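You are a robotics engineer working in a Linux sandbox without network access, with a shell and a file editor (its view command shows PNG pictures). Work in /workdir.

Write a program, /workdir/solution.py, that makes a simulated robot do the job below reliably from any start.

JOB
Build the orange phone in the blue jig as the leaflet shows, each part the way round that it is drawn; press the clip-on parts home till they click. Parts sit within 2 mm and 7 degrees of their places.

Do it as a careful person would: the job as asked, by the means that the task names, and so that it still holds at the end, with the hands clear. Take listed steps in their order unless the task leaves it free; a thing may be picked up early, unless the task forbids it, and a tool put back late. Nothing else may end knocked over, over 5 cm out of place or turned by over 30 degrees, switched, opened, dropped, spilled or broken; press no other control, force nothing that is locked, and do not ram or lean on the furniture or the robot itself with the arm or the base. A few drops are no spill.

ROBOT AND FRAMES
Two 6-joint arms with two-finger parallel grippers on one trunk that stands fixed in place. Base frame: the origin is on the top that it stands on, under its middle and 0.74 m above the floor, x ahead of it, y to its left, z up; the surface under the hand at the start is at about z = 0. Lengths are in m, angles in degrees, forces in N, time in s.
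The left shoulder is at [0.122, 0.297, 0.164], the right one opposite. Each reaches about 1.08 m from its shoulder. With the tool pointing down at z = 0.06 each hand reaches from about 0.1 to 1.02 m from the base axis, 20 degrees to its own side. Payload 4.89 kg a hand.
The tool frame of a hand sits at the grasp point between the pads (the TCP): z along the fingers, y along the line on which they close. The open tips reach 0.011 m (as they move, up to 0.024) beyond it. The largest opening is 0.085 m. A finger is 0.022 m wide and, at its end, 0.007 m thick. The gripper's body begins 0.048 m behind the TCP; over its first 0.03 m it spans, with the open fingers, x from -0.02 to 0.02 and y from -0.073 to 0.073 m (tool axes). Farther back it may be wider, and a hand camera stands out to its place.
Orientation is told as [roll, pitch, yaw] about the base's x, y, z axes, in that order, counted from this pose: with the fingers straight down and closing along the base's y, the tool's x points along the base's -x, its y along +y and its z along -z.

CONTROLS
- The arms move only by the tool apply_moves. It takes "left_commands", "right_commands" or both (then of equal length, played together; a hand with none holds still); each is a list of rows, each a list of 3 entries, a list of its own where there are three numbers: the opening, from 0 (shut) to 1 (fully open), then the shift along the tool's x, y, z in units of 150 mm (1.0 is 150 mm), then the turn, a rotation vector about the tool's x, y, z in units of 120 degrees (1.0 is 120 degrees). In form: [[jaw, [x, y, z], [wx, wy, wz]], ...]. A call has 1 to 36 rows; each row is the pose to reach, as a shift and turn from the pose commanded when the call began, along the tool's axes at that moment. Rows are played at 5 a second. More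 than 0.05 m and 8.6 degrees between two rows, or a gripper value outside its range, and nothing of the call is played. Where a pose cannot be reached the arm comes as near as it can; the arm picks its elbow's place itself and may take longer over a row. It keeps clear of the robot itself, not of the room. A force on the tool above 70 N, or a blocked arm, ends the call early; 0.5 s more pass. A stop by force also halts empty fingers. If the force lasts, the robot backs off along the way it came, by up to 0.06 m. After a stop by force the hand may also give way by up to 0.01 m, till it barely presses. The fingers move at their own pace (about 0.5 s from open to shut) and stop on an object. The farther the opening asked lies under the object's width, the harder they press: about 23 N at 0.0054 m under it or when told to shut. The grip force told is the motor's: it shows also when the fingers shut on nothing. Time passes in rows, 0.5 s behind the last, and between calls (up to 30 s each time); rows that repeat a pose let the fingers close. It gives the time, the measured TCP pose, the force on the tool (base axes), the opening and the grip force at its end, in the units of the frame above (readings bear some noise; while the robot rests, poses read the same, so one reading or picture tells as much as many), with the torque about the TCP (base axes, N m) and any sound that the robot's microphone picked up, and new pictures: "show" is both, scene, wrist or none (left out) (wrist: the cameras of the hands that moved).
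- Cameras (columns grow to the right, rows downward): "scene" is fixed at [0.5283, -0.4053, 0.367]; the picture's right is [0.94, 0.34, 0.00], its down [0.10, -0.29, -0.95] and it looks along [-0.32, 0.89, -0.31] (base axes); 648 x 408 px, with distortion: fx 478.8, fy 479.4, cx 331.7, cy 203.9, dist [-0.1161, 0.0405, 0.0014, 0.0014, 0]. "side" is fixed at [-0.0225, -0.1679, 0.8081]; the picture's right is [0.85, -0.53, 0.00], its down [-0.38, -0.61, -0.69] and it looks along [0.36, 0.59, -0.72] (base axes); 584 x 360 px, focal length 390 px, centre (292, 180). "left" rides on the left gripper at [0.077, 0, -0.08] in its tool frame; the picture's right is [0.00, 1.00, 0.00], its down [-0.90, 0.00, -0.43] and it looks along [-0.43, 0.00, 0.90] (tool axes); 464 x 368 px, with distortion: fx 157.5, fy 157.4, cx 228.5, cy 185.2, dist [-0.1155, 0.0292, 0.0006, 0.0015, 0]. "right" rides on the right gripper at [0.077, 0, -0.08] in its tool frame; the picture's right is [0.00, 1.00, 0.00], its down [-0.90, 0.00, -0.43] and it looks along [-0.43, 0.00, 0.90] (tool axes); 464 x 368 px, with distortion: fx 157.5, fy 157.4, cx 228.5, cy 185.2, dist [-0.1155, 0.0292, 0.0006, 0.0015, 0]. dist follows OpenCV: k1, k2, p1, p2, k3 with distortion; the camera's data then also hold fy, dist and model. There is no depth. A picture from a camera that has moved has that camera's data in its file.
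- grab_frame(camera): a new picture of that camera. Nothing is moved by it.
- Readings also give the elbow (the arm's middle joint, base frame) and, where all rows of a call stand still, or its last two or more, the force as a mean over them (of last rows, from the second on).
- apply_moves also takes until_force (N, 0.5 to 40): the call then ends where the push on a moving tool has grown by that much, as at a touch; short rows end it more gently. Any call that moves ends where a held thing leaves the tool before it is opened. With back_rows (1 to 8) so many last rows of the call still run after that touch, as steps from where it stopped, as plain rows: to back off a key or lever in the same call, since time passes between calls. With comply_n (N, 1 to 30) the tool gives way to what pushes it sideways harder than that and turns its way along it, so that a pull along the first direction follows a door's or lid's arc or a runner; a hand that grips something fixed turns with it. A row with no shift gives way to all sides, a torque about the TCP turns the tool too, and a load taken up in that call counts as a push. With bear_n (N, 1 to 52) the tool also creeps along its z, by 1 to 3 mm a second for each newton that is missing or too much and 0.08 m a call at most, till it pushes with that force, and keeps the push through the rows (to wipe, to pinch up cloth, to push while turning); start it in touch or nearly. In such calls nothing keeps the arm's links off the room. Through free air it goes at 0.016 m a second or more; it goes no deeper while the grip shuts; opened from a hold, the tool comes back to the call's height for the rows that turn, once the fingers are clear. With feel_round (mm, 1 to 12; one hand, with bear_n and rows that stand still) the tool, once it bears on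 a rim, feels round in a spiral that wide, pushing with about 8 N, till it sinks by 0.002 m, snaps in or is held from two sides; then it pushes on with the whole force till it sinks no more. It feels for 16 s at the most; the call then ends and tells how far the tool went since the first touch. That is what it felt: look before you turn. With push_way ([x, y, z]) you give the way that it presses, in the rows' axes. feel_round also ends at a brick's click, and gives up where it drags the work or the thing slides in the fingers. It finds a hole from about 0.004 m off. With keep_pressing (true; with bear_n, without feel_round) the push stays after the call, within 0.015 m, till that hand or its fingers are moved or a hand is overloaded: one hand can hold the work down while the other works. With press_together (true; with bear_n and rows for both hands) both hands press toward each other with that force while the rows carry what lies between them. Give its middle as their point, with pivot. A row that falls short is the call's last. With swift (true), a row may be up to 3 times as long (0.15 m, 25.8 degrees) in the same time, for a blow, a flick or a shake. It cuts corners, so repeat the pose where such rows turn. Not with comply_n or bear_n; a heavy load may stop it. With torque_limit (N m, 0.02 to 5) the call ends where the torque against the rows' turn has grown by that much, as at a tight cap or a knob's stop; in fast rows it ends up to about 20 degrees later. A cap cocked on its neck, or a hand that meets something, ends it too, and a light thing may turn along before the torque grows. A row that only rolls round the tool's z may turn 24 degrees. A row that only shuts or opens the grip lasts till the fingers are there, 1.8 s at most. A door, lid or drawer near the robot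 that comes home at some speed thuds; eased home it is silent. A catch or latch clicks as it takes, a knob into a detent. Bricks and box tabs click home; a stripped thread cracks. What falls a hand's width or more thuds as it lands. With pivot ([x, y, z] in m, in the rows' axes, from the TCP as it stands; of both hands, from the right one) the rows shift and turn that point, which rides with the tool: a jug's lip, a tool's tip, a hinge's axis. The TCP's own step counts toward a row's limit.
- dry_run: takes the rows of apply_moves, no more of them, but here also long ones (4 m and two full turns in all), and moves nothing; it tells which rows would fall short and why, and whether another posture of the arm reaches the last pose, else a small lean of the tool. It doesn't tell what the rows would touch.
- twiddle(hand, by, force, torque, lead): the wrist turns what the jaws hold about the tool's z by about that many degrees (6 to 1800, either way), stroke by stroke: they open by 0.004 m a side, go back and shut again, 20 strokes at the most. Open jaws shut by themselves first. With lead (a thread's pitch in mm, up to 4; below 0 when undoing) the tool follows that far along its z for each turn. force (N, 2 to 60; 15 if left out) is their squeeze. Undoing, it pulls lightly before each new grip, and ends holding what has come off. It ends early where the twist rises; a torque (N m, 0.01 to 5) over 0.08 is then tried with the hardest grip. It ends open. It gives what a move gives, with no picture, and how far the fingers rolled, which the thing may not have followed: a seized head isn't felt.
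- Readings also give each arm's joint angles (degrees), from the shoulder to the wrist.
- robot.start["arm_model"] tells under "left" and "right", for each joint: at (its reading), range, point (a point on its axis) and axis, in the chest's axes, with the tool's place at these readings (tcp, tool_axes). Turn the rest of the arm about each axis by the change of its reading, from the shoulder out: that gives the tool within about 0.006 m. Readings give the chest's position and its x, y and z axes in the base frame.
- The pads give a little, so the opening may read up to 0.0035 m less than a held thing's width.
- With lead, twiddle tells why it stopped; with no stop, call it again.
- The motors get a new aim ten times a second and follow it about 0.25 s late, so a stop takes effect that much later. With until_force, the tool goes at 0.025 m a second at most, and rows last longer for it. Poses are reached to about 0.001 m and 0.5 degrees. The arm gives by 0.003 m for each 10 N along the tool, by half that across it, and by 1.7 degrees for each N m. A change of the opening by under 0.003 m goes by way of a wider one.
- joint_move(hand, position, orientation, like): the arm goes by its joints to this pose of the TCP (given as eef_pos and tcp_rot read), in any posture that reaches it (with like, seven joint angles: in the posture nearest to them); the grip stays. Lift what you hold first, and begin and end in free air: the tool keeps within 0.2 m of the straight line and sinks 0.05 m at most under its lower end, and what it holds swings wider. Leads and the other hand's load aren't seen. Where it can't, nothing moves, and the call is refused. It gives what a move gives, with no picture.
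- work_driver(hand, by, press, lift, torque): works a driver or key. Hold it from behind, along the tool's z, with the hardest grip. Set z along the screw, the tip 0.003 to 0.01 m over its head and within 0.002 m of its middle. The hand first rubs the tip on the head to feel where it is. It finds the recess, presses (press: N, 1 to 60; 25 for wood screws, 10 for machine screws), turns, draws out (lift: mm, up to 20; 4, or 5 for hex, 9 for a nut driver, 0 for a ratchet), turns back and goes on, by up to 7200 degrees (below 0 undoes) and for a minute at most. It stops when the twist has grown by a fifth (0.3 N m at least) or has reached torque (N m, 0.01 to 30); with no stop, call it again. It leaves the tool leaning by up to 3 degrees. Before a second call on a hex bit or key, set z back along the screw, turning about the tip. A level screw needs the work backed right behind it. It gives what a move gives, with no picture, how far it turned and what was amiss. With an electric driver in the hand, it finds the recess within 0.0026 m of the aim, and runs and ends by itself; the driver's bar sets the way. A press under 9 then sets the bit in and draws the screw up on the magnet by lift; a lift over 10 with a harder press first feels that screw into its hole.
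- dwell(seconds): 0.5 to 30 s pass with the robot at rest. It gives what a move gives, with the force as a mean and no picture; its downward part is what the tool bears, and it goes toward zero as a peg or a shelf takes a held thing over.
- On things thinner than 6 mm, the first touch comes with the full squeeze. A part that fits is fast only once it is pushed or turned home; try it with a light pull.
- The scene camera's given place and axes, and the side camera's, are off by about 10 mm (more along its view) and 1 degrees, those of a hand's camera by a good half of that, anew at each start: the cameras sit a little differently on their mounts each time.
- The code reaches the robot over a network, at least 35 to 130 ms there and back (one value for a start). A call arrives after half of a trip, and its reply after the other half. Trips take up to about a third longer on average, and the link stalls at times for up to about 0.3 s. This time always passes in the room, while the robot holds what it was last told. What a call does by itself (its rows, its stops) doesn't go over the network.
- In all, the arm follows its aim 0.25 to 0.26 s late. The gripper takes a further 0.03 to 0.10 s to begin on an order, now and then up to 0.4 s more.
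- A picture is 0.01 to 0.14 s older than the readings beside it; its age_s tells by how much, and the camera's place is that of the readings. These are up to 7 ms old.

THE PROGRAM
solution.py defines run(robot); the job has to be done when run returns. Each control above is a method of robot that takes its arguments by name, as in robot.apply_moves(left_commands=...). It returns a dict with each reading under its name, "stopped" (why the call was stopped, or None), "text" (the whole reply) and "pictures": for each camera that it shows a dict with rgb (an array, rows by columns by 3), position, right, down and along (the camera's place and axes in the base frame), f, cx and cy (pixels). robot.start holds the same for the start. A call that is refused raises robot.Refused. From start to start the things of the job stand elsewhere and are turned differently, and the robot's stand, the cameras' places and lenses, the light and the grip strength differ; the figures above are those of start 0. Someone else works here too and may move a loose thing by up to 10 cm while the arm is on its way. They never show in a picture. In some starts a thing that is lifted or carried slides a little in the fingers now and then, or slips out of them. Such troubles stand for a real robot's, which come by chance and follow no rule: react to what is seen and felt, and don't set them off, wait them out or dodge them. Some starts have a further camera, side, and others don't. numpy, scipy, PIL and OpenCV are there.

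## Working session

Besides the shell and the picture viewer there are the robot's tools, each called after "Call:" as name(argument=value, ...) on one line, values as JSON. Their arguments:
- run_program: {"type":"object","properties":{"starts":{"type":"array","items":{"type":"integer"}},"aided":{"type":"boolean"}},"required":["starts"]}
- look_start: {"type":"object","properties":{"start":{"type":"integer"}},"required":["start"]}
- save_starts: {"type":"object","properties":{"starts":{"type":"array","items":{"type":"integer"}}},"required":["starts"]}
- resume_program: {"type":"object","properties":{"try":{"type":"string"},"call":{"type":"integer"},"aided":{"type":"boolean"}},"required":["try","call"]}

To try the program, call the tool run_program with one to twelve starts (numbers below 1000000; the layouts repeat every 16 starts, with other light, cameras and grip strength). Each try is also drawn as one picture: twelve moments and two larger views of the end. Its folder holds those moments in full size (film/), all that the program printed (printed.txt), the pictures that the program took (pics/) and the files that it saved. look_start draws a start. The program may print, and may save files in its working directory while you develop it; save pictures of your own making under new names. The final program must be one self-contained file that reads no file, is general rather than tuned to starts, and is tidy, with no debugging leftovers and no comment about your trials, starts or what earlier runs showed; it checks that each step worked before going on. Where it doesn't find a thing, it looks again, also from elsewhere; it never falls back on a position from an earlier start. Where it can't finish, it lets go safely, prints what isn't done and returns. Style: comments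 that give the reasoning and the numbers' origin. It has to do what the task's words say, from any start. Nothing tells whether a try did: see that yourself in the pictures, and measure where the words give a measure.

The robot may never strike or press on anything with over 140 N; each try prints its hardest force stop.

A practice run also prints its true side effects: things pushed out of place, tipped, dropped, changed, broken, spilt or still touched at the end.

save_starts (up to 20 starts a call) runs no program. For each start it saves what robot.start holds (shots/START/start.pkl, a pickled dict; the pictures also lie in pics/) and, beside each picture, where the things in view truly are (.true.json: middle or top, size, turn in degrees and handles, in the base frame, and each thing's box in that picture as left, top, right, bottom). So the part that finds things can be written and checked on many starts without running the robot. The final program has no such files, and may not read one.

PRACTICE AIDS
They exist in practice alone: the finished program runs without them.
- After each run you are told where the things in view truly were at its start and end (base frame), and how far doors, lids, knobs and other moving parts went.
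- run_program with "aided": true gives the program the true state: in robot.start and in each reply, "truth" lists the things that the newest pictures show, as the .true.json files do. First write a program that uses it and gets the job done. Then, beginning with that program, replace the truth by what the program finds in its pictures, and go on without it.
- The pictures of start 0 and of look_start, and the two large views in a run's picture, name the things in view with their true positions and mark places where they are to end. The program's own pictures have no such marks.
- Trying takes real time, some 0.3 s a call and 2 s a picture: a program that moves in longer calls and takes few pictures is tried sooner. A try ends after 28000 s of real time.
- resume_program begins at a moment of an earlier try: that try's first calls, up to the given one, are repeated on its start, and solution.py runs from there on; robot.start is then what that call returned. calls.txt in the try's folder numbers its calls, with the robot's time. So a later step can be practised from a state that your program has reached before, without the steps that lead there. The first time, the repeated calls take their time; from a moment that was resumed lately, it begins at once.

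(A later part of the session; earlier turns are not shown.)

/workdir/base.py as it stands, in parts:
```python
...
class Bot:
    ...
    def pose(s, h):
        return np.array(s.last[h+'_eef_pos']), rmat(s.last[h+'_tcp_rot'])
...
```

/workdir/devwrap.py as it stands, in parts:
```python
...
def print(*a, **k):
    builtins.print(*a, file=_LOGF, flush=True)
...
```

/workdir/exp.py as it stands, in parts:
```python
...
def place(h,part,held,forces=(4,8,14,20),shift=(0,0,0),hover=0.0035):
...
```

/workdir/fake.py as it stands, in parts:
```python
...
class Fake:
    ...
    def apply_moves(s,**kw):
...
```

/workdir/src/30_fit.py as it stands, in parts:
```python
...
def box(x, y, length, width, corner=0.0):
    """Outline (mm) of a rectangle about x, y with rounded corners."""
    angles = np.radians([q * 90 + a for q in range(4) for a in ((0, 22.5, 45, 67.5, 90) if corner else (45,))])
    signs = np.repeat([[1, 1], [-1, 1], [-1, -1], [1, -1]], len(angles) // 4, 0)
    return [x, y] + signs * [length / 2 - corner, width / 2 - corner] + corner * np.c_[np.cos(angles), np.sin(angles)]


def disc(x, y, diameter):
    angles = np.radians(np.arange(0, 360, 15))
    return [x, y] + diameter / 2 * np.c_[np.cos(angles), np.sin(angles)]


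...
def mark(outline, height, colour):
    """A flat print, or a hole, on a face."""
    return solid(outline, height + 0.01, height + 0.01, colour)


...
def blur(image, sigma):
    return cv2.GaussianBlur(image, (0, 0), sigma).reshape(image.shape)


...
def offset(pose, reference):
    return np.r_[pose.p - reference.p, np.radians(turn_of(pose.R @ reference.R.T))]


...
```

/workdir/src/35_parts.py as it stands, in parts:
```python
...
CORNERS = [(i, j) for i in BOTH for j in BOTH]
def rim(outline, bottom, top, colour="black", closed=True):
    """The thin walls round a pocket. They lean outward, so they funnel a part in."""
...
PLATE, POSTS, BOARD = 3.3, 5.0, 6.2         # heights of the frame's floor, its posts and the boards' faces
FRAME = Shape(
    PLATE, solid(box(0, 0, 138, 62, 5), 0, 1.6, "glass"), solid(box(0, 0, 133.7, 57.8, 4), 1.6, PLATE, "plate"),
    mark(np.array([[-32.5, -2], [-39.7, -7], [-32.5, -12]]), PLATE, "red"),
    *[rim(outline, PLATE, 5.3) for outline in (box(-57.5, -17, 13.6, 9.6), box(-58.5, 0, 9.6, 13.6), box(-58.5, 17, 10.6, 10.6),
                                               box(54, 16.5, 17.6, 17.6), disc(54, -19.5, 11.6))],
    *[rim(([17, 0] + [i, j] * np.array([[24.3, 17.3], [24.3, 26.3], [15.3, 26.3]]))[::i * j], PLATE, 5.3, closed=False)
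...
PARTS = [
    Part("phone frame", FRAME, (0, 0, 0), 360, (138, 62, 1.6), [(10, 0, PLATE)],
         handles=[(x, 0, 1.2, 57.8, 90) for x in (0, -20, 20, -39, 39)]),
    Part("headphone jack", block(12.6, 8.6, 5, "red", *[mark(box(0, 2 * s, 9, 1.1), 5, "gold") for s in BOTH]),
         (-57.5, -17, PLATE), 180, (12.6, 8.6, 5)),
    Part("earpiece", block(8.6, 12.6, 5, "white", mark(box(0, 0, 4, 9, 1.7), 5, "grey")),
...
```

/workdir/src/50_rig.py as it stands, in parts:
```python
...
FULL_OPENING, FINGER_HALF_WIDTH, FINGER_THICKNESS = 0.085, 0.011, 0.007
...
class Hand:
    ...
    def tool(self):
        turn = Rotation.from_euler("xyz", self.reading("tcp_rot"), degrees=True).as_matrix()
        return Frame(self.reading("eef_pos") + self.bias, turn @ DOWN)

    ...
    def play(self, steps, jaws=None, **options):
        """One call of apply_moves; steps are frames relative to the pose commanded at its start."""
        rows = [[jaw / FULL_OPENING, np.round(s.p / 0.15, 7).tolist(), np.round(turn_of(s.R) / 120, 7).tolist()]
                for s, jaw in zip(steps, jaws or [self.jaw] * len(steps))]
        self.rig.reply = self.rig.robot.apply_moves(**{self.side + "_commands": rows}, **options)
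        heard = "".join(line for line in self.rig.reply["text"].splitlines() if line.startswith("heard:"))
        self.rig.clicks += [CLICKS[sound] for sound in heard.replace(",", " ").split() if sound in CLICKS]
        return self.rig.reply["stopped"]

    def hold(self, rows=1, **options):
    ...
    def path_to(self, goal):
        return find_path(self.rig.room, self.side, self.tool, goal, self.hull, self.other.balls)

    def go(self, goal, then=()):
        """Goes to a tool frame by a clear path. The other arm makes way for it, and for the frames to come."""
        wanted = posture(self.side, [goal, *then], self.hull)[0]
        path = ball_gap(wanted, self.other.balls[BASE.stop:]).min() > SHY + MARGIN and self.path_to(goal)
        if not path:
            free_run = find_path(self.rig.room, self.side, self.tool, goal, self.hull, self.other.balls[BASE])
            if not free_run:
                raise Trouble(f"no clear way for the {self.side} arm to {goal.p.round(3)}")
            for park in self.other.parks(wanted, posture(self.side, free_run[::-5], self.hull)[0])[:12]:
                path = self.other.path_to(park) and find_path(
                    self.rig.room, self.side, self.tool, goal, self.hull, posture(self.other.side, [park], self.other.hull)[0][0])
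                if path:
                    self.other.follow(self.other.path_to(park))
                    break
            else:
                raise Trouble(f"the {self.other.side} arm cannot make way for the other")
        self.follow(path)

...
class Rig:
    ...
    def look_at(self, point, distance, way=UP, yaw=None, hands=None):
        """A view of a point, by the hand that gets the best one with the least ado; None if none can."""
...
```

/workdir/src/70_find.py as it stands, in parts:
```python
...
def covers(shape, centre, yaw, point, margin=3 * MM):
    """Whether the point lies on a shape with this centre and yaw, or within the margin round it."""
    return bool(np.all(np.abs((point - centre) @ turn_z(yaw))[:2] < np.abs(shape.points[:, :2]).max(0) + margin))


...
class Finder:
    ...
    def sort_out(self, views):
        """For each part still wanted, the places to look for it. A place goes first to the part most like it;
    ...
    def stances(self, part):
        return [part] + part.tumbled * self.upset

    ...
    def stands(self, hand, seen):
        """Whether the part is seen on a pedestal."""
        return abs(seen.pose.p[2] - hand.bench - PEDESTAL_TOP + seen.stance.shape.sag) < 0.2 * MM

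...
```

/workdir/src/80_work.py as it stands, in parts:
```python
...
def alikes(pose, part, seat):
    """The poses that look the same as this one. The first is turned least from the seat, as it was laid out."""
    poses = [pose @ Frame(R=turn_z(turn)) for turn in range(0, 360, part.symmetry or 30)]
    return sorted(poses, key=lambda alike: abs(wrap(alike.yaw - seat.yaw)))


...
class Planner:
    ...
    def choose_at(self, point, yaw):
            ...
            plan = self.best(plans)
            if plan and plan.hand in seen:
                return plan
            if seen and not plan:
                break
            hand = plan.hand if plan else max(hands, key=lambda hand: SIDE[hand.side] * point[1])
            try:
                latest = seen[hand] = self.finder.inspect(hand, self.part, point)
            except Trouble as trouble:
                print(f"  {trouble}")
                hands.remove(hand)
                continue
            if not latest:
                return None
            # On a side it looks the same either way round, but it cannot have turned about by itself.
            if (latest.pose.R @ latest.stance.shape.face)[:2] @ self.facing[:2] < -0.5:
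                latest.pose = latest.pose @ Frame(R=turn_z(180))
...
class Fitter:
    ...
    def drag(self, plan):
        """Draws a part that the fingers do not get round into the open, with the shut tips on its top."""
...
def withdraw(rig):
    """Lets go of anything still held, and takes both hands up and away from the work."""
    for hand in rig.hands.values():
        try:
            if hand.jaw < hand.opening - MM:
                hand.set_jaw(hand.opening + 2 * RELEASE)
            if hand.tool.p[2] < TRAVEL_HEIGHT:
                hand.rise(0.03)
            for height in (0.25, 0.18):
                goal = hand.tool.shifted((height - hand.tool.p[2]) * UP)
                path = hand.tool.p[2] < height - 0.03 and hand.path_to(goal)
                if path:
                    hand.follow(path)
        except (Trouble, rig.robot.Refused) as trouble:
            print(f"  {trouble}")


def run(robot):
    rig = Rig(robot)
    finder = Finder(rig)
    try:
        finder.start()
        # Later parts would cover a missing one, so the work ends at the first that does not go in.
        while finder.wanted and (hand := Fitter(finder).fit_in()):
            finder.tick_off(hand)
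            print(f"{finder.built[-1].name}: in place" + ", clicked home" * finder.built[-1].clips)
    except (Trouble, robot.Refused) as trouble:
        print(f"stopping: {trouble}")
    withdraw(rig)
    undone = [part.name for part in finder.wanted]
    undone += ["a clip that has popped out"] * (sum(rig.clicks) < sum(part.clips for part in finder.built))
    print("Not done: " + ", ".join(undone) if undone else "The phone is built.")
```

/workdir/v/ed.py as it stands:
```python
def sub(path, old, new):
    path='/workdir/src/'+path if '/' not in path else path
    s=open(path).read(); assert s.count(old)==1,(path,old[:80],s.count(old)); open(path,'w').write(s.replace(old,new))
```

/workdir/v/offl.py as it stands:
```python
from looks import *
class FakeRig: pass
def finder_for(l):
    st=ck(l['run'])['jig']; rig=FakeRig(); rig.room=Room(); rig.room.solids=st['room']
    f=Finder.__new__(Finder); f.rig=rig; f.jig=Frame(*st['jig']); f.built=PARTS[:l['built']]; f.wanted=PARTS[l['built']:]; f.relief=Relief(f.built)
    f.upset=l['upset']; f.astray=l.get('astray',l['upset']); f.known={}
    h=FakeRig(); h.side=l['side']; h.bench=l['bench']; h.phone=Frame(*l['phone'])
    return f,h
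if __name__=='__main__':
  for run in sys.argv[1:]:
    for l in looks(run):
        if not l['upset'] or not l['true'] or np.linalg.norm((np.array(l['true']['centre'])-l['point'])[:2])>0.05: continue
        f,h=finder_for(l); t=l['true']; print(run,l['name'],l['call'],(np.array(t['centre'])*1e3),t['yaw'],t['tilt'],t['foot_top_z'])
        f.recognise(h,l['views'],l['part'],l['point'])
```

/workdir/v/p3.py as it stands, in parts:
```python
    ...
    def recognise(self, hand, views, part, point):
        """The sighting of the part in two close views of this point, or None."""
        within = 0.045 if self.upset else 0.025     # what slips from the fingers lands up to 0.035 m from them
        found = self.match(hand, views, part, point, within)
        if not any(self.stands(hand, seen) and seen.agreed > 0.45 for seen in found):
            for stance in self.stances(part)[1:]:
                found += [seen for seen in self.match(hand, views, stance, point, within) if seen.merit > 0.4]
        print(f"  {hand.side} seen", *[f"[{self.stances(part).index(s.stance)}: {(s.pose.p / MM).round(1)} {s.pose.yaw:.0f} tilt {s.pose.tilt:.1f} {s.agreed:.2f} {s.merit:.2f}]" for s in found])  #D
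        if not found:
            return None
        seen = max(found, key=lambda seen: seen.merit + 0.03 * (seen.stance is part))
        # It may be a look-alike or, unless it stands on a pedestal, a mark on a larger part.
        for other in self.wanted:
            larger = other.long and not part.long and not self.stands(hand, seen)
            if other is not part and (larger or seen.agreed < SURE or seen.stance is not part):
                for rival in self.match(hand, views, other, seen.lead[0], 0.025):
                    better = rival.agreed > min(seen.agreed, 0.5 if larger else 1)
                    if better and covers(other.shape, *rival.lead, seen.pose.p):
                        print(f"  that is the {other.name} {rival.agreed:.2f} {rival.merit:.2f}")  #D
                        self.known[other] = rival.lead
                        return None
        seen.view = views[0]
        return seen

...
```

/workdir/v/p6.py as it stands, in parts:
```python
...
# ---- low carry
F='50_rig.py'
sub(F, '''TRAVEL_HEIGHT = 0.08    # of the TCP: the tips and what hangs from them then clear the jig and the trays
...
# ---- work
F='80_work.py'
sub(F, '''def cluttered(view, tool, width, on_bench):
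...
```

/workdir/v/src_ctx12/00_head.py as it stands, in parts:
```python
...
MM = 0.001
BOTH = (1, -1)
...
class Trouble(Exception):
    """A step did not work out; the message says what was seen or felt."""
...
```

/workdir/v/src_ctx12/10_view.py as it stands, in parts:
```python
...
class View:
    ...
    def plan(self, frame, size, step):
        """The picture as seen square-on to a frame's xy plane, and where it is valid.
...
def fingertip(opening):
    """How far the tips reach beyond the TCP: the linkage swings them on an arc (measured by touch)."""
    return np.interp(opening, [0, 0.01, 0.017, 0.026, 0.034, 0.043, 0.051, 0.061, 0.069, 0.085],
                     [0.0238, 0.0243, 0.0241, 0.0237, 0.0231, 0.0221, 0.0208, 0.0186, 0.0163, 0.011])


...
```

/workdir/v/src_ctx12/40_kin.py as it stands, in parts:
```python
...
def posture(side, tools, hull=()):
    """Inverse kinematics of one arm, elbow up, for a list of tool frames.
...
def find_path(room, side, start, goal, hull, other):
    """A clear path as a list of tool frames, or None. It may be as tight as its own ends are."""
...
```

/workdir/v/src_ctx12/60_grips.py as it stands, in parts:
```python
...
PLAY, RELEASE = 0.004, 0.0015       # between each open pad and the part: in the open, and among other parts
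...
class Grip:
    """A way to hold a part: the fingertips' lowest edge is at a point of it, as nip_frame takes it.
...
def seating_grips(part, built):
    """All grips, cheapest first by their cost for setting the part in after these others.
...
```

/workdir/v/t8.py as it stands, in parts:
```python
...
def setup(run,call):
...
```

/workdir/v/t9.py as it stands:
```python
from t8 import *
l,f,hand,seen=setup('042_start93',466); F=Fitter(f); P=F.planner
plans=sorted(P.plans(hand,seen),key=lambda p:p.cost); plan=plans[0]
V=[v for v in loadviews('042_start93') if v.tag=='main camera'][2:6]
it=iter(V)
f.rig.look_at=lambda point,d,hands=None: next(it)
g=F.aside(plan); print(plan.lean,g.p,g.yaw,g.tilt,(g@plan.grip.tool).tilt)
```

View /workdir/v/a.png

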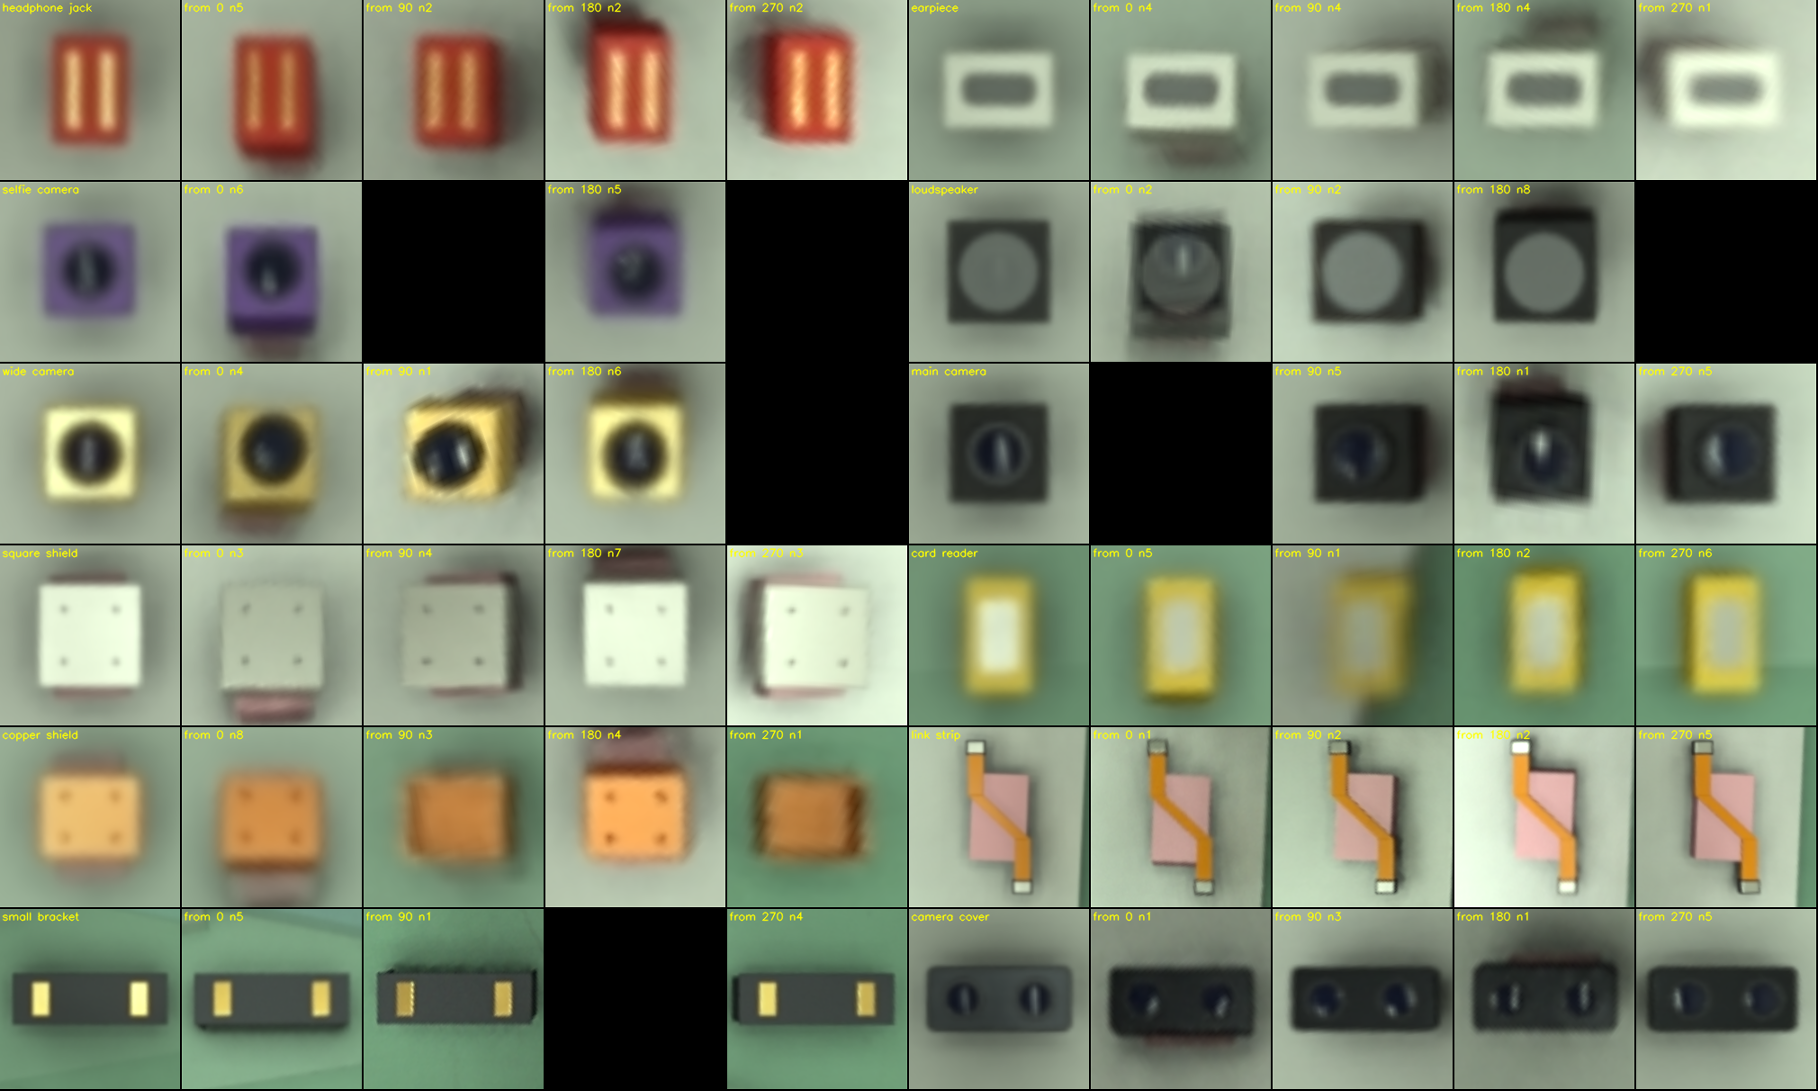

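```bash
cd /workdir/v; python3 - <<'E'
from ed import sub
sub('50_rig.py','''        self.rig.reply = self.rig.robot.apply_moves(**{self.side + "_commands": rows}, **options)
''','''        try:
            self.rig.reply = self.rig.robot.apply_moves(**{self.side + "_commands": rows}, **options)
        except self.rig.robot.Refused as refusal:
            raise Trouble(f"a move is refused: {refusal}") from refusal
''')
sub('80_work.py','except (Trouble, rig.robot.Refused) as trouble:','except Trouble as trouble:')
sub('80_work.py','except (Trouble, robot.Refused) as trouble:','except Trouble as trouble:')
E
cd ..; ./build.sh final; awk 'length>126 {print FILENAME": "FNR": "$0}' src/*.py | grep -v '#D$'
```

```text
src/30_fit.py: 33:     rings = [np.c_[ring, np.full(len(ring), z)] * MM for ring, z in ((outline, top), (outline if foot is None else foot, bottom))]
src/35_parts.py: 38:     *[rim(outline, PLATE, 5.3) for outline in (box(-57.5, -17, 13.6, 9.6), box(-58.5, 0, 9.6, 13.6), box(-58.5, 17, 10.6, 10.6),
src/35_parts.py: 116:     Part("main board", MAIN_BOARD, (-29.5, 0, POSTS), 360, (38.6, 52.8, 1.1), [(4, 0, 3)], handles=[(-10.5, 27, 1.2, 16.7, 0)]),
src/35_parts.py: 120:     Part("main camera", block(13.6, 13.6, 4.2, "black", solid(disc(0, 0, 9.4), 4.2, 5.7, "ring"), mark(disc(0, 0, 5.5), 5.7, "lens")),
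src/35_parts.py: 142:                                *[mark(disc(0, 8.2 * s, 8.6), 3.9, "ring") + mark(disc(0, 8.2 * s, 5.5), 3.91, "lens") for s in BOTH]),
src/38_search.py: 22:             yield yaw, turned[..., :3].transpose(2, 0, 1), (1 - cover) * shade, np.minimum(1, 3 * blur(cover, 1.5)) - 0.9 * text
src/50_rig.py: 172:                     self.rig.room, self.side, self.tool, goal, self.hull, posture(self.other.side, [park], self.other.hull)[0][0])
src/60_grips.py: 29:     x, back = np.array([(x, 0) for x in np.linspace(-edge, edge, 33)] + [(s * edge, z * MM) for s in BOTH for z in range(1, 12)]).T
src/60_grips.py: 69:         self.tips = self.tool([[i * FINGER_HALF_WIDTH, j * (width / 2 + PLAY + FINGER_THICKNESS), fingertip(width)] for i, j in CORNERS])
src/60_grips.py: 96:                 found.append(Grip(point, closing, lean, width, round(along / 11), weakness + 3 * (along in ends), depth - 2.4 * MM))
src/60_grips.py: 98:         found.append(Grip(np.array(point) * MM, closing + turn, 0, width * MM, tuple(point), 0.04 * np.hypot(*point[:2]), by_feel=True))
src/70_find.py: 145:         stances = [(stance, part) for part in self.wanted for stance in self.stances(part)[:None if part is self.wanted[0] else 1]]
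src/70_find.py: 243:                 views.append(self.rig.look_at(leads[0][0], 0.21, yaw=views[0].tool.yaw, hands=[self.rig.hands[views[0].side]]))
src/70_find.py: 317:             built = not part.long and any(np.linalg.norm(hand.phone(other.place.p) - seen.pose.p) < 3 * MM for other in self.built)
src/70_find.py: 330:                     if rival.agreed > min(seen.agreed, 0.5 if larger else 1) and covers(other.shape, *rival.lead, seen.pose.p):
src/80_work.py: 483:         if self.misses > 1 and not self.finder.stands(hand, plan) and not covers(FRAME, hand.phone.p, hand.phone.yaw, plan.pose.p):
src/80_work.py: 486:         off = offset(alikes(plan.pose, plan.stance, seat)[0], seat) * [1, 1, 0.5, 0, 0, part.shape.reach * bool(part.symmetry)]
```

```bash
cd /workdir/v; python3 - <<'E'
from ed import sub
sub('30_fit.py','''    rings = [np.c_[ring, np.full(len(ring), z)] * MM for ring, z in ((outline, top), (outline if foot is None else foot, bottom))]
    return [(*rings, colour)]''','''    rings = (outline, top), (outline if foot is None else foot, bottom)
    return [(*(np.c_[ring, np.full(len(ring), z)] * MM for ring, z in rings), colour)]''')
sub('35_parts.py','''    *[rim(outline, PLATE, 5.3) for outline in (box(-57.5, -17, 13.6, 9.6), box(-58.5, 0, 9.6, 13.6), box(-58.5, 17, 10.6, 10.6),
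                                               box(54, 16.5, 17.6, 17.6), disc(54, -19.5, 11.6))],''','''    *[rim(outline, PLATE, 5.3) for outline in (box(-57.5, -17, 13.6, 9.6), box(-58.5, 0, 9.6, 13.6),
                                               box(-58.5, 17, 10.6, 10.6), box(54, 16.5, 17.6, 17.6), disc(54, -19.5, 11.6))],''')
sub('35_parts.py','''[(4, 0, 3)], handles=[''','''[(4, 0, 3)],
         handles=[''')
sub('35_parts.py','''4.2, 5.7, "ring"), mark(disc(0, 0, 5.5), 5.7, "lens")),''','''4.2, 5.7, "ring"),
                              mark(disc(0, 0, 5.5), 5.7, "lens")),''')
sub('35_parts.py','''*[mark(disc(0, 8.2 * s, 8.6), 3.9, "ring") + mark(disc(0, 8.2 * s, 5.5), 3.91, "lens") for s in BOTH]),''','''*[mark(disc(0, 8.2 * s, 8.6), 3.9, "ring") for s in BOTH],
                               *[mark(disc(0, 8.2 * s, 5.5), 3.91, "lens") for s in BOTH]),''')
sub('38_search.py','''            yield yaw, turned[..., :3].transpose(2, 0, 1), (1 - cover) * shade, np.minimum(1, 3 * blur(cover, 1.5)) - 0.9 * text''','''            window = np.minimum(1, 3 * blur(cover, 1.5)) - 0.9 * text
            yield yaw, turned[..., :3].transpose(2, 0, 1), (1 - cover) * shade, window''')
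sub('50_rig.py','''                path = self.other.path_to(park) and find_path(
                    self.rig.room, self.side, self.tool, goal, self.hull, posture(self.other.side, [park], self.other.hull)[0][0])
''','''                parked = posture(self.other.side, [park], self.other.hull)[0][0]
                path = self.other.path_to(park) and find_path(self.rig.room, self.side, self.tool, goal, self.hull, parked)
''')
sub('60_grips.py','''    x, back = np.array([(x, 0) for x in np.linspace(-edge, edge, 33)] + [(s * edge, z * MM) for s in BOTH for z in range(1, 12)]).T
''','''    ends = [(x, 0) for x in np.linspace(-edge, edge, 33)]
    x, back = np.array(ends + [(s * edge, z * MM) for s in BOTH for z in range(1, 12)]).T
''')
sub('60_grips.py','''        self.tips = self.tool([[i * FINGER_HALF_WIDTH, j * (width / 2 + PLAY + FINGER_THICKNESS), fingertip(width)] for i, j in CORNERS])
''','''        span = width / 2 + PLAY + FINGER_THICKNESS
        self.tips = self.tool([[i * FINGER_HALF_WIDTH, j * span, fingertip(width)] for i, j in CORNERS])
''')
sub('60_grips.py','''                found.append(Grip(point, closing, lean, width, round(along / 11), weakness + 3 * (along in ends), depth - 2.4 * MM))
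''','''                weakness += 3 * (along in ends)
                found.append(Grip(point, closing, lean, width, round(along / 11), weakness, depth - 2.4 * MM))
''')
sub('60_grips.py','''        found.append(Grip(np.array(point) * MM, closing + turn, 0, width * MM, tuple(point), 0.04 * np.hypot(*point[:2]), by_feel=True))
''','''        weakness = 0.04 * np.hypot(*point[:2])
        found.append(Grip(np.array(point) * MM, closing + turn, 0, width * MM, tuple(point), weakness, by_feel=True))
''')
sub('70_find.py','''        stances = [(stance, part) for part in self.wanted for stance in self.stances(part)[:None if part is self.wanted[0] else 1]]
''','''        stances = [(stance, self.wanted[0]) for stance in self.stances(self.wanted[0])]
        stances += [(part, part) for part in self.wanted[1:]]
''')
sub('70_find.py','''                views.append(self.rig.look_at(leads[0][0], 0.21, yaw=views[0].tool.yaw, hands=[self.rig.hands[views[0].side]]))
''','''                hand = self.rig.hands[views[0].side]
                views.append(self.rig.look_at(leads[0][0], 0.21, yaw=views[0].tool.yaw, hands=[hand]))
''')
sub('70_find.py','''            built = not part.long and any(np.linalg.norm(hand.phone(other.place.p) - seen.pose.p) < 3 * MM for other in self.built)
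''','''            built = not part.long and any(np.linalg.norm(hand.phone(other.place.p) - seen.pose.p) < 3 * MM
                                          for other in self.built)
''')
sub('70_find.py','''                    if rival.agreed > min(seen.agreed, 0.5 if larger else 1) and covers(other.shape, *rival.lead, seen.pose.p):
''','''                    better = rival.agreed > min(seen.agreed, 0.5 if larger else 1)
                    if better and covers(other.shape, *rival.lead, seen.pose.p):
''')
sub('80_work.py','''        if self.misses > 1 and not self.finder.stands(hand, plan) and not covers(FRAME, hand.phone.p, hand.phone.yaw, plan.pose.p):
            self.drag(plan)
            return False
        off = offset(alikes(plan.pose, plan.stance, seat)[0], seat) * [1, 1, 0.5, 0, 0, part.shape.reach * bool(part.symmetry)]
''','''        in_phone = covers(FRAME, hand.phone.p, hand.phone.yaw, plan.pose.p)
        if self.misses > 1 and not in_phone and not self.finder.stands(hand, plan):
            self.drag(plan)
            return False
        off = offset(alikes(plan.pose, plan.stance, seat)[0], seat)
        off *= [1, 1, 0.5, 0, 0, part.shape.reach * bool(part.symmetry)]
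''')
E
cd ..; ./build.sh final; python3 v/unused.py; ./build.sh devwrap.py; cd v; python3 t9.py; python3 - <<'E'
from t8 import *
l,f,hand,seen=setup('042_start93',466)
t=time.time(); L=f.sort_out(f.overview[2:8]); print({p.name:len(x) for p,x in L.items()},time.time()-t)
for p in PARTS: print(p.name, round(seating_grips(p,PARTS[:PARTS.index(p)])[0].cost,2),end='; ')
E
```

```text
once: ['__call__', '__matmul__', 'numpy']
attrs never read: set()
long: []
2245
[]
  left seen [0: [108.4  -4.5  12.1] 9 tilt 0.0 0.82 0.83]
-42 [0.43   0.1851 0.0005] 44.85423705654742 9.999999999999975 31.99999999999999
  left seen [0: [108.4  -4.5  12.1] 9 tilt 0.0 0.82 0.83]
Traceback (most recent call last):
  File "<stdin>", line 3, in <module>
  File "/workdir/src/70_find.py", line 147, in sort_out
    hits = [(hit, part) for stance, part in stances for hit in self.hits(views, stance.shape, stance.symmetry)
                                                               ~~~~~~~~~^^^^^^^^^^^^^^^^^^^^^^^^^^^^^^^^^^^^^^
  File "/workdir/src/70_find.py", line 137, in hits
    if score > 0.1 and self.side_wall - point[1] < 1.15 and not self.rig.room.hides(view.camera.p, point):
                       ^^^^^^^^^^^^^^
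AttributeError: 'Finder' object has no attribute 'side_wall'
```

```bash
cd /workdir/v; python3 - <<'E'
from t8 import *
l,f,hand,seen=setup('042_start93',466); f.side_wall=ck('042_start93')['jig']['walls'][0]
t=time.time(); L=f.sort_out(f.overview[2:8]); print({p.name:len(x) for p,x in L.items()},time.time()-t)
for p in PARTS: print(p.name, round(seating_grips(p,PARTS[:PARTS.index(p)])[0].cost,2),end='; ')
E
tail -3 ../solution.py | cut -c1-100
```

```text
  left seen [0: [108.4  -4.5  12.1] 9 tilt 0.0 0.82 0.83]
{'main camera': 14, 'square shield': 5, 'card reader': 2, 'copper shield': 3, 'battery': 1, 'link strip': 1, 'large bracket': 0, 'small bracket': 1, 'fingerprint reader': 0, 'back cover': 1, 'camera cover': 1} 5.913353204727173
phone frame -4.5; headphone jack -3.78; earpiece -3.78; selfie camera -3.6; vibration motor -3.44; loudspeaker -3.78; main board -3.66; port board -2.74; wide camera -3.38; main camera -2.74; square shield -3.2; card reader -2.86; copper shield -2.18; battery -4.31; link strip -1.2; large bracket -4.83; small bracket -4.5; fingerprint reader -2.94; back cover -4.95; camera cover -3.0;     lines = open('log.txt').read().splitlines(); names = tuple('  ' + p.name + ':' for p in PARTS)
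    odd = [l[:150] for l in lines if (l.startswith(names + ('stopping',)) and not DROP['rate']) or '
    builtins.print('\n'.join(odd[:8] + ['; '.join(OUT)] + lines[-1:]))
```

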